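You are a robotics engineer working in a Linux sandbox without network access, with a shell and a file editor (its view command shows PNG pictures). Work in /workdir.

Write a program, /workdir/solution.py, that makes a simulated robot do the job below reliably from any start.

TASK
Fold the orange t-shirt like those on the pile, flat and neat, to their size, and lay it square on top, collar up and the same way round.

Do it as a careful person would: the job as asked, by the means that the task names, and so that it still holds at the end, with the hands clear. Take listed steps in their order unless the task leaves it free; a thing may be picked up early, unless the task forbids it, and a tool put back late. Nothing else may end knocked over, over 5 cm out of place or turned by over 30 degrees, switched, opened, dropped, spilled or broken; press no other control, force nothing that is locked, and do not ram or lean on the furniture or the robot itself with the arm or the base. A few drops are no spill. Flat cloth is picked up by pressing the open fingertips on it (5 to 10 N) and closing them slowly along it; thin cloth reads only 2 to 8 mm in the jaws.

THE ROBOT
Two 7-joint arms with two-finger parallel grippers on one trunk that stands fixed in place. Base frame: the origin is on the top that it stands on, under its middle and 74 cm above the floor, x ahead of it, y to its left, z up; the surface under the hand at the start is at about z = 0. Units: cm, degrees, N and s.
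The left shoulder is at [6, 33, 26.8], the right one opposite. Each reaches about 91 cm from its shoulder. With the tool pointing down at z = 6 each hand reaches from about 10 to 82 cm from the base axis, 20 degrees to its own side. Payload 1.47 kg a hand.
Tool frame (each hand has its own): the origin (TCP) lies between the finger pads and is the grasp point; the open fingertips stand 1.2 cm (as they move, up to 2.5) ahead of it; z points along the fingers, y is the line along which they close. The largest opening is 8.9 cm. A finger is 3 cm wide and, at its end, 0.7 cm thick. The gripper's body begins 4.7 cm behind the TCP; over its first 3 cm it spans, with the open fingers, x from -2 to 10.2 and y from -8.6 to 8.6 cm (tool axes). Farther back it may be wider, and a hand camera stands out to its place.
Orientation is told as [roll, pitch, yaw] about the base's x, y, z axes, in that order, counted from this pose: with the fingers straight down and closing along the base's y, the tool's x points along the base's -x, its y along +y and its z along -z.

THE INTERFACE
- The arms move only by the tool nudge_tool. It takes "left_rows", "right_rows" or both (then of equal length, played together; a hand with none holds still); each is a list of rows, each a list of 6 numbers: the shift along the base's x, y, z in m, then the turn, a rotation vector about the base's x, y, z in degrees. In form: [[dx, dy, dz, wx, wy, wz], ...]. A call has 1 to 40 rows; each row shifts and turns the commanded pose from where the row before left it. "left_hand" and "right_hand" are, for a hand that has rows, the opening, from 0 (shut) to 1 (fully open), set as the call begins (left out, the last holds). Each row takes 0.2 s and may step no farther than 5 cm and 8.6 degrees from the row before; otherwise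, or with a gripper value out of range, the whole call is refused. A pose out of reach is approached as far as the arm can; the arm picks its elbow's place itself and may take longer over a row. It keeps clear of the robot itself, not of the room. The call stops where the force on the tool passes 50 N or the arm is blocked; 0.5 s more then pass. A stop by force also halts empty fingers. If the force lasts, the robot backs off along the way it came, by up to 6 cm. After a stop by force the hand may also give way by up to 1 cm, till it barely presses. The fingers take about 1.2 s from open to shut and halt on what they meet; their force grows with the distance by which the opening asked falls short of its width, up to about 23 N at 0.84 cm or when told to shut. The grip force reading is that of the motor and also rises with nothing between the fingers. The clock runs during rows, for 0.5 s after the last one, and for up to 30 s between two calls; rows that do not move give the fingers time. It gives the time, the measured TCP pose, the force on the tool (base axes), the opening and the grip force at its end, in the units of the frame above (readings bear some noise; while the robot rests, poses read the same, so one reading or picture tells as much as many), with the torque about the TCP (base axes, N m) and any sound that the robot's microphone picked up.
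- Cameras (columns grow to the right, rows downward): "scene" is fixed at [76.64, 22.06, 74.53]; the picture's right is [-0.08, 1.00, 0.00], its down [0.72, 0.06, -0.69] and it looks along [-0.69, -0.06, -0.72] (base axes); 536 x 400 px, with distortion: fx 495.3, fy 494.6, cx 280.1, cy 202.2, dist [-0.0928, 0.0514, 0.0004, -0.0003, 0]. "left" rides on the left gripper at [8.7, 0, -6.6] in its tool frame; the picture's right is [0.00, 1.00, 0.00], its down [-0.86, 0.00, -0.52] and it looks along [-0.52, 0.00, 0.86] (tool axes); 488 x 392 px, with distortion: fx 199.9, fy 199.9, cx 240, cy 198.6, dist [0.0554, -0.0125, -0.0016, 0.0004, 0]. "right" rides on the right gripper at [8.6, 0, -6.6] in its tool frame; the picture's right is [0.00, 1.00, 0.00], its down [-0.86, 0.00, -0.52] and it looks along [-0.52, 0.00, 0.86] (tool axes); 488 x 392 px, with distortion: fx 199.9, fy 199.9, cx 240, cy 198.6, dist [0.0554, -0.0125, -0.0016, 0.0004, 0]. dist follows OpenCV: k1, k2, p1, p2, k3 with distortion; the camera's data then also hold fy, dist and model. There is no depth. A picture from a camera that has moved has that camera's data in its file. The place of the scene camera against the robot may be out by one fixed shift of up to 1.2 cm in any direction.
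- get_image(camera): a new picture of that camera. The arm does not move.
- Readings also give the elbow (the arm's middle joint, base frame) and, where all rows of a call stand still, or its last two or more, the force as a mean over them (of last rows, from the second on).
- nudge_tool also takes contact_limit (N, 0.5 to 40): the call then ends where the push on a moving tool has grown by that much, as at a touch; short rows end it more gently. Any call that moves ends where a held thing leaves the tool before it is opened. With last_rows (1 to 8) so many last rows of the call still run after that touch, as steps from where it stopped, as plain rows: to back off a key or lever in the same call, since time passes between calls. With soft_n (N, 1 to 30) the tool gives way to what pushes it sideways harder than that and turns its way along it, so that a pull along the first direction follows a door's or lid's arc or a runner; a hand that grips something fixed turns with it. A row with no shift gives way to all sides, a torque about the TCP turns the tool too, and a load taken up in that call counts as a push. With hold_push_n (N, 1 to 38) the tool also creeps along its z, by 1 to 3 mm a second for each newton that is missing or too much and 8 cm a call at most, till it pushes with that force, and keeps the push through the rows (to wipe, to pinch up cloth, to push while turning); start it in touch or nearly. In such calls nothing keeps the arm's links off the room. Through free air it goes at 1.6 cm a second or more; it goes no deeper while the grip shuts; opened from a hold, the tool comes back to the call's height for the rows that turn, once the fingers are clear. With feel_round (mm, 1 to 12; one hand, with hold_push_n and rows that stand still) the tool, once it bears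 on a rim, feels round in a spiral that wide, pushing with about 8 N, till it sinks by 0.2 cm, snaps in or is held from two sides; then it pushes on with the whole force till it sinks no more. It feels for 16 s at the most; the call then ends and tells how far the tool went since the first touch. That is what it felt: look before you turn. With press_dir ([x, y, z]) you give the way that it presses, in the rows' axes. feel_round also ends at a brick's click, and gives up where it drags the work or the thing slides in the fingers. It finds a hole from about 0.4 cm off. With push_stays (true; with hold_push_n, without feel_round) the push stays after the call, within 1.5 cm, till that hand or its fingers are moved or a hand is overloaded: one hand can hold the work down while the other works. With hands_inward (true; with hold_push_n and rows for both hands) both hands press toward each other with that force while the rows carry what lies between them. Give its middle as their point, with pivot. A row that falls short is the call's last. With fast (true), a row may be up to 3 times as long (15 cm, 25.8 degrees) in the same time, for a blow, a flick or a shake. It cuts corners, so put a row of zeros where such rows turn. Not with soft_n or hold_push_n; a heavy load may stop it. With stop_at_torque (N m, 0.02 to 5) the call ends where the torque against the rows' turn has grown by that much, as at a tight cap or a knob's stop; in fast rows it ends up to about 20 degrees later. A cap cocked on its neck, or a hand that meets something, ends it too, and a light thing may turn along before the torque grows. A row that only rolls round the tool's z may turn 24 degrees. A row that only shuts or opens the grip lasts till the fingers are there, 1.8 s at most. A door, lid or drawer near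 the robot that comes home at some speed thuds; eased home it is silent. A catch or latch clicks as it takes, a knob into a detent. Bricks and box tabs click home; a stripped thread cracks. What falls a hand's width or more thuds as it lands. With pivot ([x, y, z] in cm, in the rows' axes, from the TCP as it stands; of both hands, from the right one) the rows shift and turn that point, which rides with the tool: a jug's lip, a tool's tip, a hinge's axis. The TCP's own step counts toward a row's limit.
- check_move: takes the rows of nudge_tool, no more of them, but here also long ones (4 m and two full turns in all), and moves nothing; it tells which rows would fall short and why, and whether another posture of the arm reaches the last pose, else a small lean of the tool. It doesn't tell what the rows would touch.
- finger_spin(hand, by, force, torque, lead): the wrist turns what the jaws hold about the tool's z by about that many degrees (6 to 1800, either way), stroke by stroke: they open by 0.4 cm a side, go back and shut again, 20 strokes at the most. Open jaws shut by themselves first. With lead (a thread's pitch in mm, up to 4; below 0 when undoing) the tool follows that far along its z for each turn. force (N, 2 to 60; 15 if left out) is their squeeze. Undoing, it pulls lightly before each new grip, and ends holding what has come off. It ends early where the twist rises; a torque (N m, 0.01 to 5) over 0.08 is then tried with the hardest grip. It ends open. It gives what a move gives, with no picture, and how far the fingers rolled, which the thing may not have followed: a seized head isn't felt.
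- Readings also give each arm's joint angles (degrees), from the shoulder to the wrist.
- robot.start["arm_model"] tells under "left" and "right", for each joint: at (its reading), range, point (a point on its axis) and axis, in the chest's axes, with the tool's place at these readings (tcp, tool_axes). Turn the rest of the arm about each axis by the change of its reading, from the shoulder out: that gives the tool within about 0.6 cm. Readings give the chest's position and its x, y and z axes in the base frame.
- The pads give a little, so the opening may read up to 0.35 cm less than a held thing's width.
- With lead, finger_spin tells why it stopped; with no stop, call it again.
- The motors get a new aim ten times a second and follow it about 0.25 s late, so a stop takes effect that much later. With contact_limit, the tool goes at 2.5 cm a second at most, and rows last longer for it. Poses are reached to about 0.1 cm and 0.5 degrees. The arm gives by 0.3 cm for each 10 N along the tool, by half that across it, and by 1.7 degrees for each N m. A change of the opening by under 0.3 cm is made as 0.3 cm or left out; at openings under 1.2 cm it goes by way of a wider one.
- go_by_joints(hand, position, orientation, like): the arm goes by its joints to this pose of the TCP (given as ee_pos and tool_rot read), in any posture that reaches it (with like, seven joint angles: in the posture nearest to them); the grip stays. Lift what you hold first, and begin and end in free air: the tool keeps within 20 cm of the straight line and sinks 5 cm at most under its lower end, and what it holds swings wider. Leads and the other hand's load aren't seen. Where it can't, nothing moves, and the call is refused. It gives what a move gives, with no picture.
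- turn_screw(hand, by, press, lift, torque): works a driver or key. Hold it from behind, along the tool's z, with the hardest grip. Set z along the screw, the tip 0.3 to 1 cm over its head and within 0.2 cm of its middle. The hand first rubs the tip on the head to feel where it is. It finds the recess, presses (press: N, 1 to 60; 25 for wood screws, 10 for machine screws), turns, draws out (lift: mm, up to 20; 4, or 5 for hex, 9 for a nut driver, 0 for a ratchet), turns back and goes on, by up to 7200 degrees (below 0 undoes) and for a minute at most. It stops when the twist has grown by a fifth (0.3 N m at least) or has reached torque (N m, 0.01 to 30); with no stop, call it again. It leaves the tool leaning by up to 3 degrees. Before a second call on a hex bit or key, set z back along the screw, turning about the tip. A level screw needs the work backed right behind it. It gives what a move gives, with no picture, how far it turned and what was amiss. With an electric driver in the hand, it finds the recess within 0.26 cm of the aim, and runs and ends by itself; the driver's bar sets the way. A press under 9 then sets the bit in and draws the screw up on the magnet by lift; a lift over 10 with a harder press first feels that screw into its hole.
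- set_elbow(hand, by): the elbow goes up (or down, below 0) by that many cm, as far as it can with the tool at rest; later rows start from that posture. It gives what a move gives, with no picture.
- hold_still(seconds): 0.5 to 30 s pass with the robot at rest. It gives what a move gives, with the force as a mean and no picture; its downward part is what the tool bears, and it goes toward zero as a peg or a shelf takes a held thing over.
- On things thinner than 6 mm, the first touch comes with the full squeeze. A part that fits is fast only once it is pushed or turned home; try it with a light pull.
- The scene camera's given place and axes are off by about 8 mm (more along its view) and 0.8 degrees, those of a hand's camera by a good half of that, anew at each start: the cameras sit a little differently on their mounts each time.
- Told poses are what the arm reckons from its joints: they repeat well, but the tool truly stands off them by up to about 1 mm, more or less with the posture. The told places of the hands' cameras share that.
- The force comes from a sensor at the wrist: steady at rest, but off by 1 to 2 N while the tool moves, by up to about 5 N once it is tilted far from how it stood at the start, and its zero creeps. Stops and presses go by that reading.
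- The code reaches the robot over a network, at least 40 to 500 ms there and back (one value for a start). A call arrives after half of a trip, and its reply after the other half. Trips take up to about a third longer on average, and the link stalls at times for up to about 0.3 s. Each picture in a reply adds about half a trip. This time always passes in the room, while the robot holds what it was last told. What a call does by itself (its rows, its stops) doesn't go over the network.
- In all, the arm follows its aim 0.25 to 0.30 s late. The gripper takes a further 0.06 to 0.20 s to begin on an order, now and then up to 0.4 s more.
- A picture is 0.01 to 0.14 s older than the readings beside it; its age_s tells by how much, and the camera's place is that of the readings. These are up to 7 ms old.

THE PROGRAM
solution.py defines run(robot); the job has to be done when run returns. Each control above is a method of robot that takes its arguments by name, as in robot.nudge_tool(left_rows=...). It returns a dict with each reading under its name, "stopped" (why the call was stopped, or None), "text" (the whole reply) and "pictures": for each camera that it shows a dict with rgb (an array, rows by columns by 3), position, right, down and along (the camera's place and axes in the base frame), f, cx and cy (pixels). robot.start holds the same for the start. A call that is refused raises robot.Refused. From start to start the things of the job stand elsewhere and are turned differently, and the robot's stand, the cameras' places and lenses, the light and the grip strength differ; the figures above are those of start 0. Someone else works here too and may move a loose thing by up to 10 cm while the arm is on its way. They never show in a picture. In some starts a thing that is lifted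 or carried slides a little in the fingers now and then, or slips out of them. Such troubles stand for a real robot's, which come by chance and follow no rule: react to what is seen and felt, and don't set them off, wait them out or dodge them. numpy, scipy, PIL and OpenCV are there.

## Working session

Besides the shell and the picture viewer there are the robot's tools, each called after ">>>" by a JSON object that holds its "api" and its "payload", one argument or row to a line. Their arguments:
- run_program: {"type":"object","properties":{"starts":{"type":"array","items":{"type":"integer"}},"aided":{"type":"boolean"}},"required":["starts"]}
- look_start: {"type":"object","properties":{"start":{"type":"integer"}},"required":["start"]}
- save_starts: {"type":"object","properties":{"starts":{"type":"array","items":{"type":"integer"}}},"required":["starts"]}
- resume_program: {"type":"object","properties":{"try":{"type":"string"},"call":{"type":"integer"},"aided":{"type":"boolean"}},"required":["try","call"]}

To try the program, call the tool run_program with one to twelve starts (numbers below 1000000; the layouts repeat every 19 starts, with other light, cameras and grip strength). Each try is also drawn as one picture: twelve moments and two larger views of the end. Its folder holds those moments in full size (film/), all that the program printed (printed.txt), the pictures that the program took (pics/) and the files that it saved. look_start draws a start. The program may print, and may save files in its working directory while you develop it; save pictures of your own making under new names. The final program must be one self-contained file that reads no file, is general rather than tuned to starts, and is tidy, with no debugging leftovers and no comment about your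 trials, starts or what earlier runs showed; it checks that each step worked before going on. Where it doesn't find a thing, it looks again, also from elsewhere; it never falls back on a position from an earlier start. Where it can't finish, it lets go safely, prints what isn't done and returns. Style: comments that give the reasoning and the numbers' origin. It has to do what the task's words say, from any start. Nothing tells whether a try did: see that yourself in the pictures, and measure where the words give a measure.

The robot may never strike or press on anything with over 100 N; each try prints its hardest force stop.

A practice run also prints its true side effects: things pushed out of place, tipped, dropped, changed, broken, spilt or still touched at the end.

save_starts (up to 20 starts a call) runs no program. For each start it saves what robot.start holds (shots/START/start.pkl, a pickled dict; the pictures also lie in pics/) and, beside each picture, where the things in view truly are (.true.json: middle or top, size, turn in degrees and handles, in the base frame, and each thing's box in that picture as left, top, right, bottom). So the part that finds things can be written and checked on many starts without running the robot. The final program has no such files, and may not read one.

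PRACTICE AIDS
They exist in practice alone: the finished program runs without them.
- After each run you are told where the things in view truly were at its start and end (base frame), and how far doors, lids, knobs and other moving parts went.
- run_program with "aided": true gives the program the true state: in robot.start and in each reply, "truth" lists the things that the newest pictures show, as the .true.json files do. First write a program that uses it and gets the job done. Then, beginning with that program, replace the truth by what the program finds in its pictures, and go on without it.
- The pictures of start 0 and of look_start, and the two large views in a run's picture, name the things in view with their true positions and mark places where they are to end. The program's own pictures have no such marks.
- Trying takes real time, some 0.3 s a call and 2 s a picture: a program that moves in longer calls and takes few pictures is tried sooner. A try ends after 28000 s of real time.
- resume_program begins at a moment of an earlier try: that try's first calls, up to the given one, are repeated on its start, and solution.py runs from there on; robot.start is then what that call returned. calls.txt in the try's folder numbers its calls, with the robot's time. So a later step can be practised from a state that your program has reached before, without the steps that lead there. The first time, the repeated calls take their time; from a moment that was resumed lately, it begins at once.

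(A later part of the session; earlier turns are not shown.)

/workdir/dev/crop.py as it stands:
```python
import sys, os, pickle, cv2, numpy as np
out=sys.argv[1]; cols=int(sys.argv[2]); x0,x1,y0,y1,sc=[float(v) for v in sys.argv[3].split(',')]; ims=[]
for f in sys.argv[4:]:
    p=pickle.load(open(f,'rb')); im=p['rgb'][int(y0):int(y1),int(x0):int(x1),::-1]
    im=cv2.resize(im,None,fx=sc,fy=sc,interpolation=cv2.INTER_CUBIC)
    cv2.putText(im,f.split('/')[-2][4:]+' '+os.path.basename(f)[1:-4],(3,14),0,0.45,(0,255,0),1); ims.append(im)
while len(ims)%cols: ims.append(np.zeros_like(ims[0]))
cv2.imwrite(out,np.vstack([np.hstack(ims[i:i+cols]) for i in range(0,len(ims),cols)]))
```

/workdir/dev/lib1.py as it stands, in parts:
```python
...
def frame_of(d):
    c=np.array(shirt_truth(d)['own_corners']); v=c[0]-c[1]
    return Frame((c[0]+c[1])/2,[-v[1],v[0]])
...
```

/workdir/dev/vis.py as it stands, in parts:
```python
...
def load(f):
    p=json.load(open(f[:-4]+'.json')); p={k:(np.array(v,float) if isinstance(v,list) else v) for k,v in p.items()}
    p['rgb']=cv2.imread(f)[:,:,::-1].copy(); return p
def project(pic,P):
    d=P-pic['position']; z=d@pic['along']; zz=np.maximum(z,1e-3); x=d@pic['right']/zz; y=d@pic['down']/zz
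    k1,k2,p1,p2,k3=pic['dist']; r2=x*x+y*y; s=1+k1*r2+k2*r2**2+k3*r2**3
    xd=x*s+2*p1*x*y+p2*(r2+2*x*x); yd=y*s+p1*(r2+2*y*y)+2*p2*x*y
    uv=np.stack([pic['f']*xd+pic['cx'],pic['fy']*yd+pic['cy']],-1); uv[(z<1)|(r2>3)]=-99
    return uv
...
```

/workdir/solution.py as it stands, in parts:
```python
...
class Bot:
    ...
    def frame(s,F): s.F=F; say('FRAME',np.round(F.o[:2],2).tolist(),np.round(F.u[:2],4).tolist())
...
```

View /workdir/tmp/a.png

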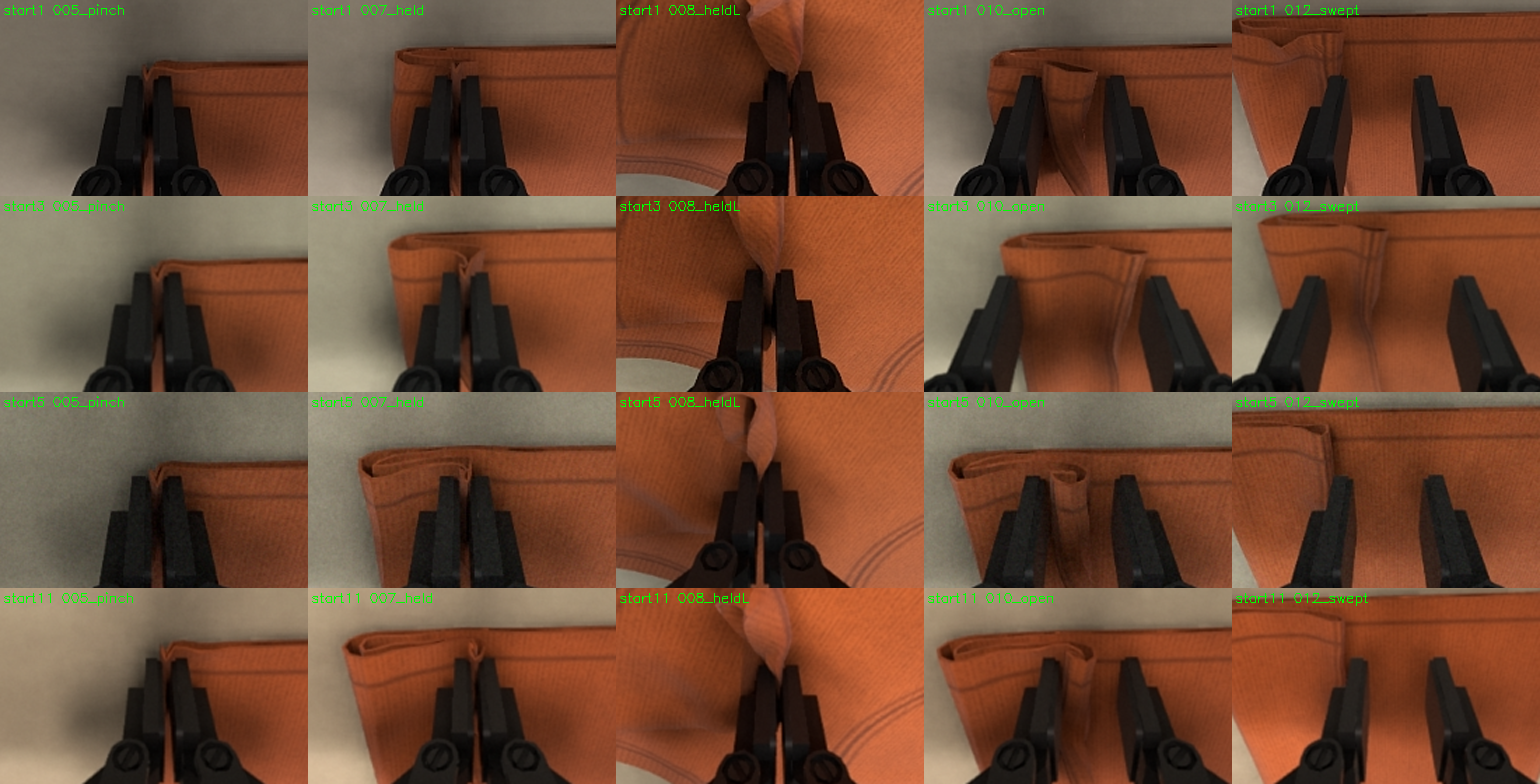

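```bash
mkdir -p /workdir/src; cd /workdir; cat > src/a_head.py <<'E'
"""Fold the orange t-shirt to the size of those on the pile and lay it on top of them."""
import itertools

import cv2
import numpy as np
from scipy.optimize import least_squares
from scipy.spatial import cKDTree
from scipy.spatial.transform import Rotation

HANDS = ("left", "right")
UP = np.array([0.0, 0.0, 1.0])
SHOULDER = {"left": np.array([6.0, 33.0]), "right": np.array([6.0, -33.0])}
FULL_OPEN = 8.9         # cm, the jaws' largest opening
TIP = 2.5               # cm from the TCP to the tips of the shut fingers
LENS = np.array([-8.7, 0.0, 9.1])   # hand camera from those tips, hand upright at yaw 0
import pickle, time  # DEV
LOG = open('log.txt', 'w')  # DEV
T0 = time.time()  # DEV
def note(*a): print(*[np.round(x, 2).tolist() if isinstance(x, (np.ndarray, float, np.floating)) else x for x in a], file=LOG, flush=True)  # DEV
V = {}  # DEV


class Trouble(Exception):
    """A step did not go as planned; the caller looks again and may repeat it."""


def unit(degrees):
    return np.array([np.cos(np.radians(degrees)), np.sin(np.radians(degrees))])


def heading(vector):
    return np.degrees(np.arctan2(vector[1], vector[0]))


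def nearest_turn(angle, to, period=360.0):
    """The equivalent of `angle` that lies closest to `to`."""
    return to + (angle - to + period / 2) % period - period / 2


class Frame:
    """Axes on the table: u runs toward a garment's collar, v to the right of that."""

    def __init__(self, origin, angle):
        self.origin, self.angle = np.array(origin, float), angle
        self.u, self.v = unit(angle), unit(angle - 90)

    def at(self, u, v):
        return self.origin + u * self.u + v * self.v

    def local(self, points):
        return (np.asarray(points) - self.origin) @ np.array([self.u, self.v]).T

    def moved(self, u, v):
        return Frame(self.at(u, v), self.angle)


E
cat > src/b_arms.py <<'E'
# ---------------------------------------------------------------- moving the hands

def pose(xy, z, yaw, lean=(0.0, 0.0)):
    """A hand's pose: where its shut fingertips are, its yaw and its lean.

    The lean is a level vector, in degrees, toward which the fingers point. The yaw is not
    wrapped: the wrist turns from about 355 to 5 degrees short of the arm's own heading, and
    straight blends of these poses then never cross its stop.
    """
    return np.array([xy[0], xy[1], z, yaw, lean[0], lean[1]], float)


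def tilt(lean):
    return Rotation.from_rotvec([lean[1], -lean[0], 0.0], degrees=True)


def tcp_of(p):
    turn = tilt(p[4:]) * Rotation.from_euler("z", p[3], degrees=True)
    return p[:3] + TIP * turn.apply(UP), turn


def view_pose(xy, height, yaw, pitch=15.0):
    """Puts the hand's camera over xy. It looks 31 degrees in toward the fingers; pitched by
    half of that, what lies straight below it shows well clear of them."""
    p = pose(xy, height, yaw, -pitch * unit(yaw))
    p[:3] -= tcp_of(p)[1].apply(LENS)
    return p


class Arms:
    def __init__(self, robot):
        self.robot = robot
        self.at = {hand: np.zeros(6) for hand in HANDS}
        self.n = 0  # DEV
        self._read(robot.start, self.at)

    def _read(self, reply, expected):
        self.reply = reply
        for hand in HANDS:
            turn = Rotation.from_euler("xyz", reply[hand + "_tool_rot"], degrees=True)
            fingers = turn.apply(-UP)
            lean = fingers[:2] * np.degrees(1 / np.sinc(np.arccos(min(1.0, -fingers[2])) / np.pi))
            yaw = heading((tilt(lean).inv() * turn).apply([1.0, 0.0, 0.0]))
            tip = np.array(reply[hand + "_ee_pos"]) + TIP * fingers
            self.at[hand] = pose(tip, tip[2], nearest_turn(yaw, expected[hand][3]), lean)

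    def width(self, hand):
        return self.reply[hand + "_width"]

    def _play(self, tracks, opening, **options):
        """Plays equally long lists of poses, one pose a row, in calls of up to 40 rows."""
        count = len(next(iter(tracks.values())))
        for first in range(0, count, 40):
            call = dict(options)
            for hand, track in tracks.items():
                stations = [tcp_of(p) for p in [self.at[hand]] + track[first:first + 40]]
                call[hand + "_rows"] = [
                    np.r_[(b - a) / 100, (rb * ra.inv()).as_rotvec(degrees=True)].tolist()
                    for (a, ra), (b, rb) in zip(stations, stations[1:])]
                if opening is not None:
                    call[hand + "_hand"] = min(1.0, opening / FULL_OPEN)
            goal = {hand: tracks[hand][:first + 40][-1] if hand in tracks else self.at[hand]
                    for hand in HANDS}
            self._read(self.robot.nudge_tool(**call), goal)
            self.n += 1; d = self.reply  # DEV
            note(f"[{self.n}] t={d['time_s']} real={time.time()-T0:.0f} rows={len(call[hand + '_rows'])} open={opening}", options, d['stopped'] or '', *[l for l in d['text'].split('\n') if 'reach' in l or 'short' in l or 'sound' in l or 'heard' in l])  # DEV
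            for h in tracks: note('    ', h[0], np.round(self.at[h], 1), 'F', d[h + '_force'], 'w', d[h + '_width'], 'g', d[h + '_grasp_force'], 'q', [int(q) for q in d[h + '_joint angles']])  # DEV
            if self.reply["stopped"]:
                raise Trouble(self.reply["stopped"])
            for hand in tracks:
                # Poses are met to 0.1 cm; only a pressing hand may be higher or lower.
                axes = 2 if "hold_push_n" in options else 3
                if np.linalg.norm((self.at[hand] - goal[hand])[:axes]) > 1.5:
                    raise Trouble(f"the {hand} hand fell short of its aim")

    def move(self, ways, opening=None, step=4.2):
        """Takes each hand through its poses, in step with the other, `step` cm a row at most."""
        tracks = {hand: [self.at[hand]] for hand in ways}
        for leg in range(max(len(way) for way in ways.values())):
            spans = {hand: way[min(leg, len(way) - 1)] - tracks[hand][-1]
                     for hand, way in ways.items()}
            # A row may turn by 8.6 degrees.
            rows = int(np.ceil(max(max(np.linalg.norm(s[:3]) / step, np.linalg.norm(s[3:]) / 8.0)
                                   for s in spans.values())))
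            for hand, span in spans.items():
                start = tracks[hand][-1]
                tracks[hand] += [start + span * (i + 1) / max(rows, 1) for i in range(max(rows, 1))]
        self._play({hand: track[1:] for hand, track in tracks.items()}, opening)

    def stay(self, hands, rows, opening=None, **options):
        self._play({hand: [self.at[hand]] * rows for hand in hands}, opening, **options)

    def raised(self, hand, z):
        """The hand's pose as it stands, but at least z high."""
        p = self.at[hand].copy()
        p[2] = max(p[2], z)
        return p


E
cat > src/c_eyes.py <<'E'
# ---------------------------------------------------------------- seeing

class Shot:
    """One picture of a hand's camera, with the outlines of the orange things in it."""

    def __init__(self, hand, picture, mounts):
        self.hand, self.picture, self.mounts = hand, picture, mounts
        self.rgb = cv2.GaussianBlur(np.asarray(picture["rgb"], np.float32), (0, 0), 0.7)
        self.matrix = np.array([[picture["f"], 0, picture["cx"]],
                                [0, picture["fy"], picture["cy"]], [0, 0, 1.0]])
        self.dist = np.array(picture["dist"], float)
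        self.blobs = self._find_blobs()

    def _find_blobs(self):
        """Each as (rays of its outline, which of them are a true edge and not a hidden one)."""
        fine = cv2.resize(self.rgb, None, fx=2, fy=2, interpolation=cv2.INTER_LINEAR)
        red, green, blue = np.moveaxis(fine, 2, 0)
        # (R - G) / (R + G) is about 0.35 on the cloth and 0.05 on the table, in any light.
        dark = red < 0.27 * np.percentile(red, 80)
        orange = ((red - green) > 0.19 * (red + green + 10)) & (green > 0.9 * blue) & ~dark
        orange = cv2.morphologyEx(orange.astype(np.uint8), cv2.MORPH_OPEN, np.ones((3, 3)))
        # The black fingers and the picture's rim cut outlines off.
        hidden = cv2.morphologyEx(dark.astype(np.uint8), cv2.MORPH_OPEN, np.ones((9, 9)))
        hidden[:1], hidden[-1:], hidden[:, :1], hidden[:, -1:] = 1, 1, 1, 1
        hidden = cv2.dilate(hidden, np.ones((13, 13)))
        blobs = []
        for contour in cv2.findContours(orange, cv2.RETR_EXTERNAL, cv2.CHAIN_APPROX_NONE)[0]:
            if cv2.contourArea(contour) > 3000:
                pixels = contour[::2, 0]
                blobs.append((self.rays((pixels - 0.5) / 2), hidden[pixels[:, 1], pixels[:, 0]] == 0))
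        return blobs

    def rays(self, pixels):
        flat = cv2.undistortPoints(np.asarray(pixels, float)[:, None], self.matrix, self.dist)[:, 0]
        return np.c_[flat, np.ones(len(flat))]

    def camera(self, mount=None):
        """Place and axes of the camera, with the mount's error (shift, turn) taken out."""
        mount = self.mounts[self.hand] if mount is None else mount
        axes = np.array([self.picture[name] for name in ("right", "down", "along")], float).T
        return (np.array(self.picture["position"], float) + axes @ mount[:3],
                axes @ Rotation.from_rotvec(mount[3:], degrees=True).as_matrix())

    def on_plane(self, rays, z, mount=None):
        place, axes = self.camera(mount)
        ways = rays @ axes.T
        return place[:2] + ways[:, :2] * ((place[2] - z) / np.maximum(-ways[:, 2:], 0.05))

    def from_above(self, frame, us, vs, z):
        """The picture redrawn on the level z: a row for each of us, a column for each of vs."""
        u, v = np.meshgrid(us, vs, indexing="ij")
        points = np.c_[frame.at(u.reshape(-1, 1), v.reshape(-1, 1)), np.full(u.size, z)]
        place, axes = self.camera()
        pixels = cv2.projectPoints((points - place) @ axes, np.zeros(3), np.zeros(3),
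                                   self.matrix, self.dist)[0]
        return cv2.remap(self.rgb, pixels.reshape(*u.shape, 2).astype(np.float32), None,
                         cv2.INTER_LINEAR)

    def outline_near(self, xy, z, least_area=120.0):
        """The orange thing on the level z that is nearest to xy, or None."""
        found = [Outline(self, rays, seen, z) for rays, seen in self.blobs]
        found = [o for o in found if least_area < o.area < 2500]
        return max(found, default=None,
                   key=lambda o: cv2.pointPolygonTest(o.points.astype(np.float32), tuple(map(float, xy)), True))


class Outline:
    def __init__(self, shot, rays, seen, z):
        self.shot, self.rays, self.seen, self.z = shot, rays, seen, z
        self.points = shot.on_plane(rays, z)
        moments = cv2.moments(self.points.astype(np.float32))
        self.area = moments["m00"]
        self.centre = np.array([moments["m10"], moments["m01"]]) / max(self.area, 1e-6)
        self.whole = seen.mean() > 0.985

    def square_angle(self, near=0.0):
        """The direction, of four, that most of the outline runs along or across."""
        chords = np.roll(self.points, -10, 0) - np.roll(self.points, 10, 0)
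        angles, lengths = heading(chords.T), np.hypot(*chords.T)
        best = max(range(90), key=lambda a: lengths[abs(nearest_turn(angles, a, 90) - a) < 5].sum())
        for _ in range(3):
            turned = nearest_turn(angles, best, 90)
            close = abs(turned - best) < 8
            best = np.average(turned[close], weights=lengths[close])
        return nearest_turn(best, near, 90)


def fit_mounts(outlines):
    """Finds how the two hand cameras sit on their mounts from views of one flat outline.

    The told camera poses are off by about 0.45 cm and 0.45 degrees, which would put an edge
    up to 1 cm wrong; the hands' own poses are good to 0.1 cm. So the errors are those that
    make all views agree. Returns them and the share of the outlines that then agrees.
    """
    def placed(errors):
        return [o.shot.on_plane(o.rays, o.z, errors.reshape(2, 6)[HANDS.index(o.shot.hand)])
                for o in outlines]

    def misfit(errors):
        points = placed(errors)
        gaps = [((points[i][mine] - points[j][theirs]) * normals).sum(1)
                for i, mine, j, theirs, normals in links]
        # Neighbouring points err alike, so each counts as if it were only good to 0.3 cm.
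        return np.concatenate([np.concatenate(gaps) / 0.3, errors / 0.45])

    errors = np.zeros(12)
    for reach in (2.0, 1.0, 0.5, 0.4):
        points, links, shares = placed(errors), [], []
        for i, j in itertools.permutations(range(len(outlines)), 2):
            mine = np.flatnonzero(outlines[i].seen)[::5]
            gap, theirs = cKDTree(points[j]).query(points[i][mine])
            shown = outlines[j].seen[theirs]
            keep = shown & (gap < reach)
            along = (np.roll(points[j], -4, 0) - np.roll(points[j], 4, 0))[theirs[keep]]
            normals = along[:, ::-1] * [1, -1] / (np.hypot(*along.T)[:, None] + 1e-9)
            links.append((i, mine[keep], j, theirs[keep], normals))
            shares.append(keep.sum() / max(shown.sum(), 1))
        errors = least_squares(misfit, errors, loss="soft_l1").x
    note('mounts', errors, 'shares', np.array(shares))  # DEV
    return dict(zip(HANDS, errors.reshape(2, 6))), min(shares)


E
cat > src/z_dbg.py <<'E'
KEYS=[38.33,44.0,37.21,43.46,45.32,41.87,39.61,37.44,32.1,39.51,41.32,41.78,37.05,40.15,40.89,40.11,43.94,41.13,40.16]
def layout(robot): return int(np.argmin([abs(k-robot.start['left_ee_pos'][0]) for k in KEYS]))
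E
cat > dev/s1.py <<'E'
def run(robot):
    arms=Arms(robot); mounts={h:np.zeros(6) for h in HANDS}
    def shoot(hand,tag):
        d=robot.get_image(camera=hand); arms.n+=1
        p=d['pictures'][hand]; pickle.dump(dict(p,hand=hand,truth=d.get('truth')),open(f'p{arms.n:03d}_{tag}.pkl','wb'))
    try:
        arms.move({'right':[view_pose((33,12),42,-135)],'left':[view_pose((62,43),36,-90)]})
        shoot('right','R1'); shoot('left','P1')
        arms.move({'right':[view_pose((32,8),30,-45)],'left':[view_pose((52,40),30,-90)]})
        shoot('right','R2'); shoot('left','P2')
        arms.move({'right':[view_pose((40,6),32,-135),view_pose((42,10),32,-215)],'left':[view_pose((62,53),30,-90)]})
        shoot('right','R3'); shoot('left','P3')
        arms.move({'right':[pose((40,-24),24,-180)]})
        arms.move({'left':[view_pose((42,20),34,-135)]})
        shoot('left','L1')
        arms.move({'left':[view_pose((38,16),30,-55)]})
        shoot('left','L2')
    except Trouble as e: print('STOP',e)
E
cat src/a_head.py src/b_arms.py src/c_eyes.py src/z_dbg.py dev/s1.py > solution.py
```

```text
(no output)
```

>>> {"api": "run_program", "payload": {
  "starts": [4,5,6,7,12,13,15,16],
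  "aided": true
}}

```text
start 4: the program ran to its end; ended at 24 s after 14 calls; force stops 0; side effects: none; picture: runs/012_start4/film.png
truly, at the start (base frame, cm): orange t-shirt middle [30.1, 12.8, 0.2], its own corners (two of the hem, then the upper outer ends) [[54.5, 5.7, 0.2], [30.6, -12.6, 0.3], [5.7, 6.9, 0.3], [42.3, 34.9, 0.3]], the middle of its top edge [19.2, 27.1, 0.2], 100% lying open; folded orange t-shirt middle [59.7, 40.7, 5.1], turned 19.0 degrees; folded orange t-shirt middle [60.0, 41.0, 3.0], turned 20.0 degrees; folded orange t-shirt middle [59.7, 40.2, 1.0], turned 17.0 degrees
truly, at the end (base frame, cm): orange t-shirt middle [30.1, 12.8, 0.2], its own corners (two of the hem, then the upper outer ends) [[54.5, 5.7, 0.2], [30.6, -12.6, 0.3], [5.7, 6.9, 0.3], [42.3, 34.9, 0.3]], the middle of its top edge [19.2, 27.1, 0.2], 100% lying open; folded orange t-shirt middle [59.7, 40.7, 5.1], turned 19.0 degrees; folded orange t-shirt middle [60.0, 41.0, 3.0], turned 20.0 degrees; folded orange t-shirt middle [59.7, 40.2, 1.0], turned 17.0 degrees

start 5: the program ran to its end; ended at 27 s after 14 calls; force stops 0; side effects: none; picture: runs/012_start5/film.png
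truly, at the start (base frame, cm): orange t-shirt middle [33.1, 20.1, 0.2], its own corners (two of the hem, then the upper outer ends) [[58.2, 16.2, 0.2], [36.9, -5.1, 0.3], [9.7, 11.0, 0.3], [42.3, 43.5, 0.3]], the middle of its top edge [20.4, 32.8, 0.2], 100% lying open; folded orange t-shirt middle [61.9, 43.8, 5.1], turned 17.0 degrees; folded orange t-shirt middle [62.2, 44.1, 3.0], turned 18.0 degrees; folded orange t-shirt middle [61.9, 43.3, 1.0], turned 16.0 degrees; hard hat middle [46.7, 87.7, 7.0], turned 125.0 degrees
truly, at the end (base frame, cm): orange t-shirt middle [33.1, 20.1, 0.2], its own corners (two of the hem, then the upper outer ends) [[58.2, 16.2, 0.2], [36.9, -5.1, 0.3], [9.7, 11.0, 0.3], [42.3, 43.5, 0.3]], the middle of its top edge [20.4, 32.8, 0.2], 100% lying open; folded orange t-shirt middle [61.9, 43.8, 5.1], turned 17.0 degrees; folded orange t-shirt middle [62.2, 44.1, 3.0], turned 18.0 degrees; folded orange t-shirt middle [61.9, 43.3, 1.0], turned 16.0 degrees

start 6: the program ran to its end; ended at 27 s after 14 calls; force stops 0; side effects: none; picture: runs/012_start6/film.png
truly, at the start (base frame, cm): orange t-shirt middle [28.9, 14.2, 0.2], its own corners (two of the hem, then the upper outer ends) [[54.3, 12.1, 0.2], [34.5, -10.6, 0.3], [6.2, 3.4, 0.3], [36.3, 38.2, 0.3]], the middle of its top edge [15.3, 26.0, 0.2], 100% lying open; folded orange t-shirt middle [63.3, 38.9, 5.1], turned 14.0 degrees; folded orange t-shirt middle [63.7, 39.1, 3.0], turned 15.0 degrees; folded orange t-shirt middle [63.2, 38.2, 1.0], turned 13.0 degrees; hard hat middle [46.7, 87.7, 7.0], turned 125.0 degrees
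truly, at the end (base frame, cm): orange t-shirt middle [28.9, 14.2, 0.2], its own corners (two of the hem, then the upper outer ends) [[54.3, 12.1, 0.2], [34.5, -10.6, 0.3], [6.2, 3.4, 0.3], [36.3, 38.2, 0.3]], the middle of its top edge [15.3, 26.0, 0.2], 100% lying open; folded orange t-shirt middle [63.3, 38.9, 5.1], turned 14.0 degrees; folded orange t-shirt middle [63.7, 39.1, 3.0], turned 15.0 degrees; folded orange t-shirt middle [63.2, 38.2, 1.0], turned 13.0 degrees

start 7: the program ran to its end; ended at 28 s after 14 calls; force stops 0; side effects: none; picture: runs/012_start7/film.png
truly, at the start (base frame, cm): orange t-shirt middle [31.2, 16.9, 0.2], its own corners (two of the hem, then the upper outer ends) [[56.6, 17.8, 0.2], [39.6, -7.1, 0.3], [9.9, 3.6, 0.3], [35.9, 41.6, 0.3]], the middle of its top edge [16.3, 27.1, 0.2], 100% lying open; folded orange t-shirt middle [63.0, 44.6, 5.1], turned 65.0 degrees; folded orange t-shirt middle [62.4, 44.7, 3.0], turned 66.0 degrees; folded orange t-shirt middle [62.7, 44.0, 1.0], turned 64.0 degrees
truly, at the end (base frame, cm): orange t-shirt middle [31.2, 16.9, 0.2], its own corners (two of the hem, then the upper outer ends) [[56.6, 17.8, 0.2], [39.6, -7.1, 0.3], [9.9, 3.6, 0.3], [35.9, 41.6, 0.3]], the middle of its top edge [16.3, 27.1, 0.2], 100% lying open; folded orange t-shirt middle [63.0, 44.6, 5.1], turned 65.0 degrees; folded orange t-shirt middle [62.4, 44.7, 3.0], turned 66.0 degrees; folded orange t-shirt middle [62.7, 44.0, 1.0], turned 64.0 degrees

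start 12: the program ran to its end; ended at 25 s after 14 calls; force stops 0; side effects: none; picture: runs/012_start12/film.png
truly, at the start (base frame, cm): orange t-shirt middle [33.0, 12.6, 0.2], its own corners (two of the hem, then the upper outer ends) [[58.2, 8.6, 0.2], [36.7, -12.5, 0.3], [9.5, 3.7, 0.3], [42.3, 36.0, 0.3]], the middle of its top edge [20.4, 25.5, 0.2], 100% lying open; folded orange t-shirt middle [65.0, 47.5, 5.1], turned 55.0 degrees; folded orange t-shirt middle [64.4, 47.7, 3.0], turned 57.0 degrees; folded orange t-shirt middle [64.5, 46.9, 1.0], turned 54.0 degrees
truly, at the end (base frame, cm): orange t-shirt middle [33.0, 12.6, 0.2], its own corners (two of the hem, then the upper outer ends) [[58.2, 8.6, 0.2], [36.7, -12.5, 0.3], [9.5, 3.7, 0.3], [42.3, 36.0, 0.3]], the middle of its top edge [20.4, 25.5, 0.2], 100% lying open

start 13: the program ran to its end; ended at 22 s after 14 calls; force stops 0; side effects: none; picture: runs/012_start13/film.png
truly, at the start (base frame, cm): orange t-shirt middle [28.4, 13.5, 0.2], its own corners (two of the hem, then the upper outer ends) [[53.6, 10.2, 0.2], [32.7, -11.5, 0.3], [5.2, 4.0, 0.3], [37.2, 37.1, 0.3]], the middle of its top edge [15.5, 26.1, 0.2], 100% lying open; folded orange t-shirt middle [59.8, 35.0, 5.1], turned 77.0 degrees; folded orange t-shirt middle [59.7, 35.5, 3.0], turned 78.0 degrees; folded orange t-shirt middle [60.1, 34.7, 1.0], turned 75.0 degrees; hard hat middle [43.1, 84.1, 7.0], turned 125.0 degrees
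truly, at the end (base frame, cm): orange t-shirt middle [28.4, 13.5, 0.2], its own corners (two of the hem, then the upper outer ends) [[53.6, 10.2, 0.2], [32.7, -11.5, 0.3], [5.2, 4.0, 0.3], [37.2, 37.1, 0.3]], the middle of its top edge [15.5, 26.1, 0.2], 100% lying open; folded orange t-shirt middle [59.8, 35.0, 5.1], turned 77.0 degrees; folded orange t-shirt middle [59.7, 35.5, 3.0], turned 78.0 degrees; folded orange t-shirt middle [60.1, 34.7, 1.0], turned 75.0 degrees

start 15: the program ran to its end; ended at 25 s after 14 calls; force stops 0; side effects: none; picture: runs/012_start15/film.png
truly, at the start (base frame, cm): orange t-shirt middle [29.2, 11.5, 0.2], its own corners (two of the hem, then the upper outer ends) [[54.5, 9.2, 0.2], [34.5, -13.4, 0.3], [6.4, 1.0, 0.3], [36.9, 35.4, 0.3]], the middle of its top edge [15.7, 23.5, 0.2], 100% lying open; folded orange t-shirt middle [62.2, 41.4, 5.1], turned 77.0 degrees; folded orange t-shirt middle [62.1, 41.8, 3.0], turned 78.0 degrees; folded orange t-shirt middle [62.4, 41.1, 1.0], turned 75.0 degrees
truly, at the end (base frame, cm): orange t-shirt middle [29.2, 11.5, 0.2], its own corners (two of the hem, then the upper outer ends) [[54.5, 9.2, 0.2], [34.5, -13.4, 0.3], [6.4, 1.0, 0.3], [36.9, 35.4, 0.3]], the middle of its top edge [15.7, 23.5, 0.2], 100% lying open; folded orange t-shirt middle [62.2, 41.4, 5.1], turned 77.0 degrees; folded orange t-shirt middle [62.1, 41.8, 3.0], turned 78.0 degrees; folded orange t-shirt middle [62.4, 41.1, 1.0], turned 75.0 degrees

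start 16: the program ran to its end; ended at 23 s after 14 calls; force stops 0; side effects: none; picture: runs/012_start16/film.png
truly, at the start (base frame, cm): orange t-shirt middle [34.7, 16.0, 0.2], its own corners (two of the hem, then the upper outer ends) [[59.4, 10.1, 0.2], [36.4, -9.4, 0.3], [10.6, 8.9, 0.3], [45.8, 38.6, 0.3]], the middle of its top edge [23.1, 29.7, 0.2], 100% lying open; folded orange t-shirt middle [63.7, 44.5, 5.1], turned 62.0 degrees; folded orange t-shirt middle [63.1, 44.6, 3.0], turned 63.0 degrees; folded orange t-shirt middle [63.4, 43.9, 1.0], turned 60.0 degrees; hard hat middle [46.7, 87.7, 7.0], turned 125.0 degrees
truly, at the end (base frame, cm): orange t-shirt middle [34.7, 16.0, 0.2], its own corners (two of the hem, then the upper outer ends) [[59.4, 10.1, 0.2], [36.4, -9.4, 0.3], [10.6, 8.9, 0.3], [45.8, 38.6, 0.3]], the middle of its top edge [23.1, 29.7, 0.2], 100% lying open; folded orange t-shirt middle [63.7, 44.5, 5.1], turned 62.0 degrees; folded orange t-shirt middle [63.1, 44.6, 3.0], turned 63.0 degrees; folded orange t-shirt middle [63.4, 43.9, 1.0], turned 60.0 degrees
```

```bash
cd /workdir; python dev/crop.py tmp/a.png 8 0,488,0,392,0.48 $(for s in 4 5 6 7 12 13; do ls runs/012_start$s/*.pkl; done); cat runs/012_start4/log.txt
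```

```text
[1] t=4.3 real=3 rows=17 open=None {} 
     r [28.8, 7.6, 31.0, -135.2, 10.7, 10.4] F [0.1, 0.9, -0.3] w 8.88 g 0.1 q [40, -16, 20, 119, 1, 61, 14]
     l [62.0, 36.9, 25.0, -90.2, 0.1, 15.2] F [0.3, -0.2, -0.5] w 8.88 g 0.1 q [-32, 21, 43, 88, -30, 80, 105]
[4] t=8.2 real=6 rows=12 open=None {} 
     r [36.3, 3.7, 18.9, -44.8, -10.9, 10.6] F [-0.1, 0.1, 0.3] w 8.88 g 0.0 q [39, 2, 3, 117, 17, 61, -100]
     l [51.9, 34.1, 18.9, -89.9, 0.1, 14.9] F [0.6, 0.1, 0.2] w 8.88 g 0.1 q [-38, 0, 44, 120, -16, 62, 104]
[7] t=14.3 real=12 rows=23 open=None {} 
     r [37.1, 13.5, 21.0, -215.2, 12.3, -8.6] F [0.0, 0.5, -0.1] w 8.88 g 0.0 q [46, 19, 18, 92, -21, 73, 107]
     l [62.0, 46.8, 19.0, -89.9, 0.1, 14.8] F [-0.2, -0.1, 0.2] w 8.88 g 0.0 q [-39, 23, 38, 94, -31, 68, 98]
[10] t=17.5 real=16 rows=9 open=None {} 
     r [39.9, -24.0, 24.0, -180.0, -0.1, 0.4] F [0.1, 0.5, 0.1] w 8.88 g 0.0 q [27, -24, -10, 134, -4, 70, 18]
[11] t=20.3 real=17 rows=10 open=None {} 
     l [37.6, 15.8, 23.0, -135.0, 10.7, 10.9] F [0.4, -0.1, 0.3] w 8.88 g 0.1 q [-15, -36, 45, 138, 12, 64, 65]
[13] t=23.6 real=20 rows=11 open=None {} 
     l [41.5, 11.1, 18.9, -55.0, -8.4, 12.0] F [0.2, 0.3, 0.3] w 8.88 g 0.1 q [-67, -25, 91, 113, 18, 79, 141]
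```

View /workdir/tmp/a.png

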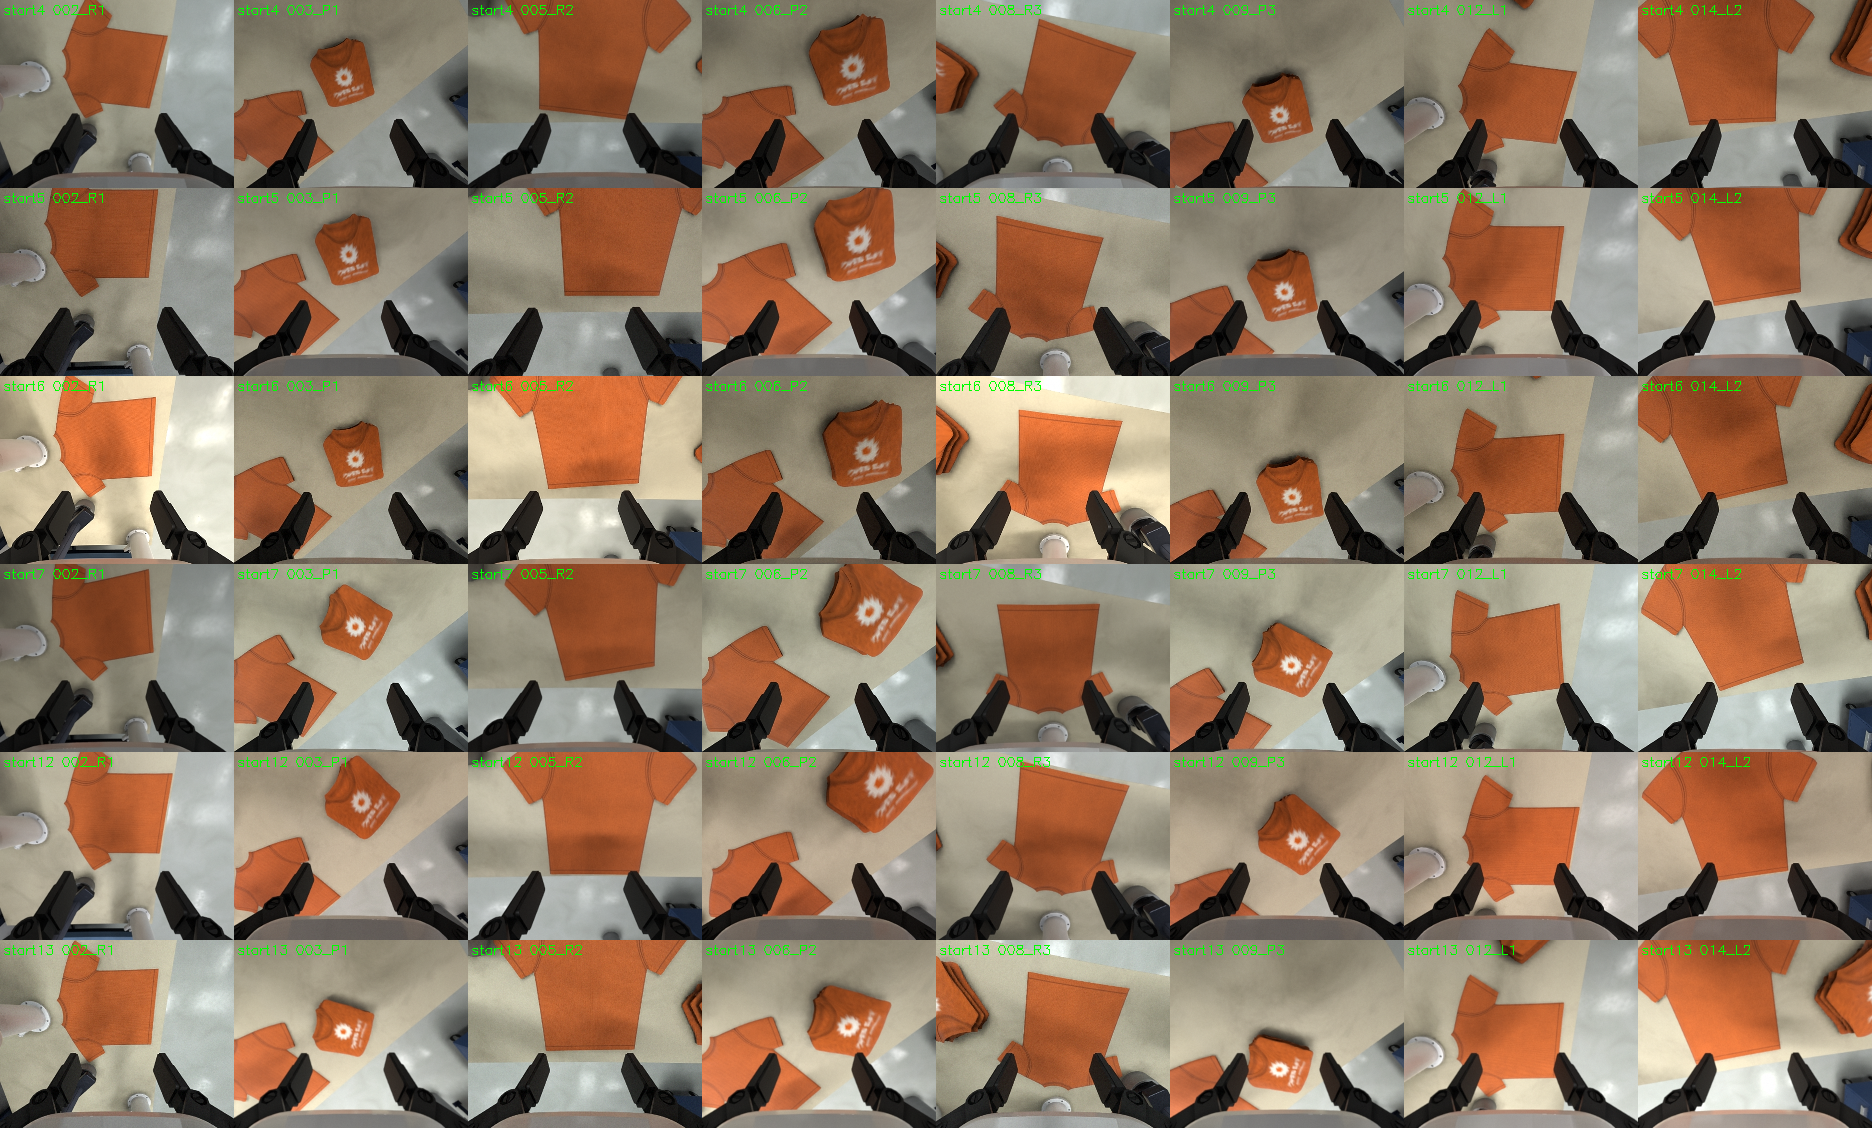

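```bash
cd /workdir; cat > dev/t1.py <<'E'
import sys,os,glob,pickle; os.chdir('/workdir/tmp')
exec(''.join(open('/workdir/src/'+f).read() for f in ('a_head.py','b_arms.py','c_eyes.py')))
import time
def things(t): return t['things'] if isinstance(t,dict) else t
for s in (4,5,6,7,12,13,15,16):
    mounts={h:np.zeros(6) for h in HANDS}; S={}
    for f in sorted(glob.glob(f'/workdir/runs/012_start{s}/*.pkl')):
        p=pickle.load(open(f,'rb')); S[f[-6:-4]]=Shot(p['hand'],p,mounts)
    T=[t for t in things(S['R1'].picture['truth']) if t['name']=='orange t-shirt'][0]
    c=np.array(T['own_corners'])[:,:2]; F=Frame((c[0]+c[1])/2,heading(c[0]-c[1])+90)
    def rep():
        out=[]
        for k in ('R1','R3','L1'):
            o=S[k].outline_near((33,12),0.25); q=F.local(o.points[o.seen])
            side=q[(q[:,0]>3)&(q[:,0]<18)]
            out.append('%s hem %.2f v- %.2f v+ %.2f top %.2f ang %.1f'%(k,np.median(q[(abs(q[:,1])<12)&(q[:,0]<3),0]),np.median(side[side[:,1]<0,1]),np.median(side[side[:,1]>0,1]),q[:,0].max(),o.square_angle(F.angle)-F.angle))
        return ' | '.join(out)
    print(s,'raw',rep()); t=time.time()
    m,share=fit_mounts([S[k].outline_near((33,12),0.25) for k in sys.argv[1].split(',')]); mounts.update(m)
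    print(s,'cal',rep(),'%.2f %.1fs'%(share,time.time()-t)); print('    ',np.round(m['left'],2),np.round(m['right'],2))
E
python dev/t1.py R1,R2,R3,L1,L2 2>&1 | grep -v Warn
```

```text
4 raw R1 hem -0.22 v- -14.20 v+ 15.18 top 38.90 ang 0.4 | R3 hem -0.19 v- -14.71 v+ 14.63 top 38.75 ang 0.3 | L1 hem -0.09 v- -14.67 v+ 14.71 top 39.43 ang 0.0
4 cal R1 hem 0.06 v- -14.54 v+ 14.98 top 39.33 ang 0.6 | R3 hem -0.02 v- -14.51 v+ 14.99 top 39.31 ang 0.6 | L1 hem 0.02 v- -14.52 v+ 14.98 top 39.45 ang 0.6 1.00 0.1s
     [-0.59 -0.55  0.03 -0.53  0.67 -0.44] [-0.35 -0.05 -0.19 -0.42  0.01 -0.18]
5 raw R1 hem 0.25 v- -14.98 v+ 15.62 top 41.10 ang -0.1 | R3 hem -0.30 v- -15.04 v+ 15.92 top 40.85 ang 0.2 | L1 hem 0.62 v- -14.65 v+ 14.56 top 39.59 ang 0.1
5 cal R1 hem -0.28 v- -14.97 v+ 14.99 top 39.71 ang -2.0 | R3 hem -0.12 v- -15.00 v+ 14.99 top 39.81 ang -1.9 | L1 hem -0.23 v- -14.97 v+ 14.96 top 39.78 ang -1.7 1.00 0.1s
     [ 0.38  0.1  -0.86  0.22 -0.11  1.82] [ 0.06 -0.11  0.97  0.14  0.06  2.15]
6 raw R1 hem 0.32 v- -14.50 v+ 15.40 top 40.21 ang -0.0 | R3 hem -0.40 v- -14.52 v+ 15.44 top 39.27 ang 0.2 | L1 hem -0.15 v- -15.02 v+ 14.80 top 39.59 ang 0.2
6 cal R1 hem -0.08 v- -14.94 v+ 15.00 top 39.85 ang 0.5 | R3 hem -0.19 v- -15.03 v+ 14.99 top 39.85 ang 0.7 | L1 hem -0.11 v- -14.97 v+ 15.05 top 39.92 ang 0.8 1.00 0.1s
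     [-0.43  0.02 -0.3   0.16  0.39 -0.63] [ 0.4  -0.03 -0.04 -0.58  0.15 -0.44]
7 raw R1 hem 1.47 v- -14.93 v+ 14.46 top 40.82 ang -0.5 | R3 hem 0.52 v- -13.78 v+ 15.69 top 39.61 ang -0.5 | L1 hem -0.14 v- -15.29 v+ 14.36 top 39.28 ang -0.6
7 cal R1 hem 0.01 v- -14.91 v+ 14.84 top 39.74 ang -1.2 | R3 hem -0.00 v- -15.01 v+ 14.85 top 39.66 ang -1.3 | L1 hem 0.01 v- -14.93 v+ 14.89 top 39.74 ang -1.4 1.00 0.1s
     [-0.16 -0.44 -0.34  0.   -0.28  0.71] [ 0.57 -0.23 -0.51  0.11  0.48  1.  ]
12 raw R1 hem 0.05 v- -15.22 v+ 14.89 top 40.28 ang -0.2 | R3 hem -0.12 v- -15.29 v+ 15.04 top 40.29 ang -0.3 | L1 hem 0.37 v- -14.08 v+ 15.09 top 39.25 ang 0.1
12 cal R1 hem -0.02 v- -15.11 v+ 14.86 top 40.03 ang -0.4 | R3 hem -0.12 v- -15.29 v+ 14.89 top 40.08 ang -0.5 | L1 hem -0.08 v- -15.18 v+ 14.97 top 40.14 ang -0.5 1.00 0.1s
     [-0.04  0.38 -1.05 -0.15 -0.24  0.48] [-0.07 -0.19  0.16 -0.09  0.19  0.29]
13 raw R1 hem -0.21 v- -14.29 v+ 15.12 top 38.88 ang 0.1 | R3 hem -0.20 v- -14.79 v+ 14.64 top 38.77 ang 0.1 | L1 hem 0.55 v- -14.10 v+ 15.02 top 39.47 ang 0.4
13 cal R1 hem 0.07 v- -14.61 v+ 14.89 top 39.36 ang 0.5 | R3 hem -0.00 v- -14.64 v+ 14.94 top 39.39 ang 0.6 | L1 hem 0.04 v- -14.60 v+ 14.91 top 39.41 ang 0.5 0.95 0.1s
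     [ 0.15  0.22 -0.36 -0.06  0.25 -0.19] [-0.2   0.08 -0.16 -0.35 -0.05 -0.46]
15 raw R1 hem -0.53 v- -13.74 v+ 15.76 top 38.81 ang 0.1 | R3 hem -0.83 v- -15.39 v+ 14.22 top 38.23 ang 0.2 | L1 hem -0.16 v- -15.12 v+ 15.08 top 40.32 ang 0.2
15 cal R1 hem 0.06 v- -15.09 v+ 14.86 top 40.13 ang -1.8 | R3 hem 0.02 v- -15.20 v+ 14.84 top 40.11 ang -1.8 | L1 hem -0.05 v- -15.12 v+ 14.97 top 39.99 ang -1.5 1.00 0.1s
     [ 0.03 -0.4   0.26 -0.4  -0.03  1.68] [-0.3   0.37 -0.53 -0.79 -1.1   1.81]
16 raw R1 hem 0.12 v- -14.83 v+ 14.98 top 39.87 ang 0.3 | R3 hem 0.06 v- -14.85 v+ 15.02 top 39.91 ang -0.3 | L1 hem 0.40 v- -14.91 v+ 14.51 top 39.68 ang 0.1
16 cal R1 hem 0.13 v- -14.77 v+ 14.66 top 39.44 ang -0.5 | R3 hem 0.22 v- -14.69 v+ 14.67 top 39.44 ang -1.0 | L1 hem 0.10 v- -14.68 v+ 14.66 top 39.41 ang -1.3 1.00 0.1s
     [ 0.42 -0.29  0.01  0.07 -0.27  1.39] [-0.01 -0.17  0.53  0.   -0.04  0.81]
```

```bash
cd /workdir; sed -i 's|np.concatenate(gaps) / 0.3, errors / 0.45\])|np.concatenate(gaps) / V.get("sg", 1.0), errors / np.tile([0.3, 0.3, 0.45, 0.3, 0.3, 0.3], 2)])|; s|, loss="soft_l1").x|).x|' src/c_eyes.py; sed -i 's/^import time$/import time; V["sg"]=float(sys.argv[2])/; s/print(s,.raw.,rep()); //' dev/t1.py; for a in "R1,R2,R3,L1,L2 1.0" "R1,R2,R3,L1,L2,P1,P2 1.0" "R1,R2,R3,L1,L2,P1,P2 0.5"; do echo $a; python dev/t1.py $a 2>&1 | grep cal; done
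```

```text
R1,R2,R3,L1,L2 1.0
4 cal R1 hem 0.06 v- -14.54 v+ 14.98 top 39.35 ang 0.3 | R3 hem 0.00 v- -14.53 v+ 14.97 top 39.28 ang 0.2 | L1 hem 0.06 v- -14.49 v+ 14.93 top 39.49 ang 0.2 1.00 0.1s
5 cal R1 hem -0.05 v- -14.95 v+ 14.93 top 39.75 ang -0.7 | R3 hem 0.03 v- -15.01 v+ 14.91 top 39.80 ang -0.5 | L1 hem -0.11 v- -14.88 v+ 14.97 top 39.73 ang -0.3 0.98 0.1s
6 cal R1 hem -0.10 v- -14.94 v+ 15.00 top 39.81 ang 0.1 | R3 hem -0.18 v- -15.03 v+ 15.01 top 39.79 ang 0.4 | L1 hem -0.10 v- -14.98 v+ 15.02 top 39.94 ang 0.5 1.00 0.1s
7 cal R1 hem 0.10 v- -14.88 v+ 14.83 top 39.71 ang -0.7 | R3 hem 0.05 v- -14.99 v+ 14.81 top 39.60 ang -0.8 | L1 hem 0.03 v- -14.86 v+ 14.89 top 39.66 ang -0.8 1.00 0.1s
12 cal R1 hem 0.03 v- -15.09 v+ 14.85 top 39.98 ang -0.2 | R3 hem -0.08 v- -15.24 v+ 14.86 top 39.98 ang -0.3 | L1 hem -0.02 v- -15.11 v+ 14.98 top 40.05 ang -0.2 1.00 0.1s
13 cal R1 hem 0.07 v- -14.61 v+ 14.89 top 39.32 ang 0.3 | R3 hem 0.02 v- -14.61 v+ 14.92 top 39.31 ang 0.4 | L1 hem 0.08 v- -14.58 v+ 14.89 top 39.39 ang 0.4 0.95 0.1s
15 cal R1 hem 0.08 v- -14.93 v+ 14.90 top 39.83 ang -0.5 | R3 hem 0.01 v- -15.10 v+ 14.89 top 39.82 ang -0.5 | L1 hem -0.04 v- -14.91 v+ 15.03 top 39.85 ang -0.3 0.98 0.1s
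16 cal R1 hem 0.21 v- -14.73 v+ 14.72 top 39.45 ang 0.2 | R3 hem 0.26 v- -14.67 v+ 14.70 top 39.43 ang -0.3 | L1 hem 0.12 v- -14.60 v+ 14.74 top 39.33 ang -0.6 1.00 0.1s
R1,R2,R3,L1,L2,P1,P2 1.0
4 cal R1 hem 0.01 v- -14.63 v+ 15.04 top 39.51 ang 0.2 | R3 hem -0.08 v- -14.65 v+ 15.05 top 39.50 ang 0.1 | L1 hem -0.01 v- -14.64 v+ 14.96 top 39.64 ang 0.0 0.97 0.2s
5 cal R1 hem 0.00 v- -14.94 v+ 14.90 top 39.68 ang -0.4 | R3 hem 0.07 v- -15.00 v+ 14.85 top 39.73 ang -0.2 | L1 hem -0.08 v- -14.83 v+ 14.97 top 39.55 ang 0.1 0.77 0.2s
6 cal R1 hem -0.08 v- -14.91 v+ 14.99 top 39.78 ang 0.1 | R3 hem -0.16 v- -14.99 v+ 14.98 top 39.73 ang 0.3 | L1 hem -0.05 v- -14.93 v+ 15.00 top 39.88 ang 0.4 0.85 0.2s
7 cal R1 hem 0.15 v- -14.87 v+ 14.83 top 39.70 ang -0.3 | R3 hem 0.08 v- -14.98 v+ 14.81 top 39.60 ang -0.3 | L1 hem 0.02 v- -14.86 v+ 14.91 top 39.59 ang -0.3 0.98 0.2s
12 cal R1 hem 0.10 v- -15.00 v+ 14.81 top 39.87 ang 0.1 | R3 hem -0.01 v- -15.14 v+ 14.81 top 39.85 ang -0.0 | L1 hem 0.05 v- -14.96 v+ 14.96 top 39.92 ang 0.1 0.67 0.2s
13 cal R1 hem 0.02 v- -14.70 v+ 14.97 top 39.50 ang 0.1 | R3 hem -0.05 v- -14.73 v+ 15.01 top 39.55 ang 0.2 | L1 hem -0.00 v- -14.72 v+ 14.93 top 39.59 ang 0.2 0.74 0.2s
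15 cal R1 hem 0.12 v- -14.88 v+ 14.85 top 39.74 ang -0.5 | R3 hem 0.06 v- -15.02 v+ 14.84 top 39.70 ang -0.4 | L1 hem 0.03 v- -14.81 v+ 15.00 top 39.73 ang -0.2 0.90 0.2s
16 cal R1 hem 0.14 v- -14.78 v+ 14.89 top 39.64 ang 0.5 | R3 hem 0.15 v- -14.78 v+ 14.88 top 39.68 ang -0.0 | L1 hem -0.03 v- -14.73 v+ 14.89 top 39.49 ang -0.3 0.83 0.2s
R1,R2,R3,L1,L2,P1,P2 0.5
4 cal R1 hem 0.01 v- -14.64 v+ 15.04 top 39.51 ang 0.1 | R3 hem -0.09 v- -14.65 v+ 15.05 top 39.53 ang 0.0 | L1 hem -0.02 v- -14.67 v+ 14.97 top 39.64 ang 0.0 0.97 0.2s
5 cal R1 hem -0.01 v- -14.94 v+ 14.90 top 39.65 ang -0.5 | R3 hem 0.07 v- -14.99 v+ 14.86 top 39.71 ang -0.3 | L1 hem -0.10 v- -14.84 v+ 14.97 top 39.53 ang 0.1 0.78 0.2s
6 cal R1 hem -0.07 v- -14.92 v+ 14.97 top 39.80 ang 0.1 | R3 hem -0.17 v- -14.99 v+ 14.97 top 39.76 ang 0.3 | L1 hem -0.05 v- -14.94 v+ 15.00 top 39.89 ang 0.4 0.85 0.2s
7 cal R1 hem 0.14 v- -14.87 v+ 14.84 top 39.68 ang -0.2 | R3 hem 0.08 v- -14.98 v+ 14.81 top 39.61 ang -0.3 | L1 hem 0.01 v- -14.86 v+ 14.93 top 39.59 ang -0.3 0.98 0.2s
12 cal R1 hem 0.10 v- -15.00 v+ 14.81 top 39.85 ang 0.2 | R3 hem -0.01 v- -15.13 v+ 14.82 top 39.85 ang 0.1 | L1 hem 0.05 v- -14.96 v+ 14.97 top 39.92 ang 0.1 0.67 0.2s
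13 cal R1 hem 0.03 v- -14.71 v+ 14.97 top 39.53 ang 0.1 | R3 hem -0.06 v- -14.74 v+ 15.01 top 39.59 ang 0.2 | L1 hem -0.01 v- -14.73 v+ 14.93 top 39.60 ang -0.2 0.74 0.2s
15 cal R1 hem 0.13 v- -14.90 v+ 14.84 top 39.77 ang -0.6 | R3 hem 0.06 v- -15.02 v+ 14.85 top 39.72 ang -0.6 | L1 hem 0.03 v- -14.84 v+ 15.00 top 39.72 ang -0.3 0.90 0.2s
16 cal R1 hem 0.13 v- -14.78 v+ 14.90 top 39.63 ang 0.5 | R3 hem 0.16 v- -14.77 v+ 14.89 top 39.68 ang 0.0 | L1 hem -0.04 v- -14.73 v+ 14.90 top 39.48 ang -0.3 0.83 0.2s
```

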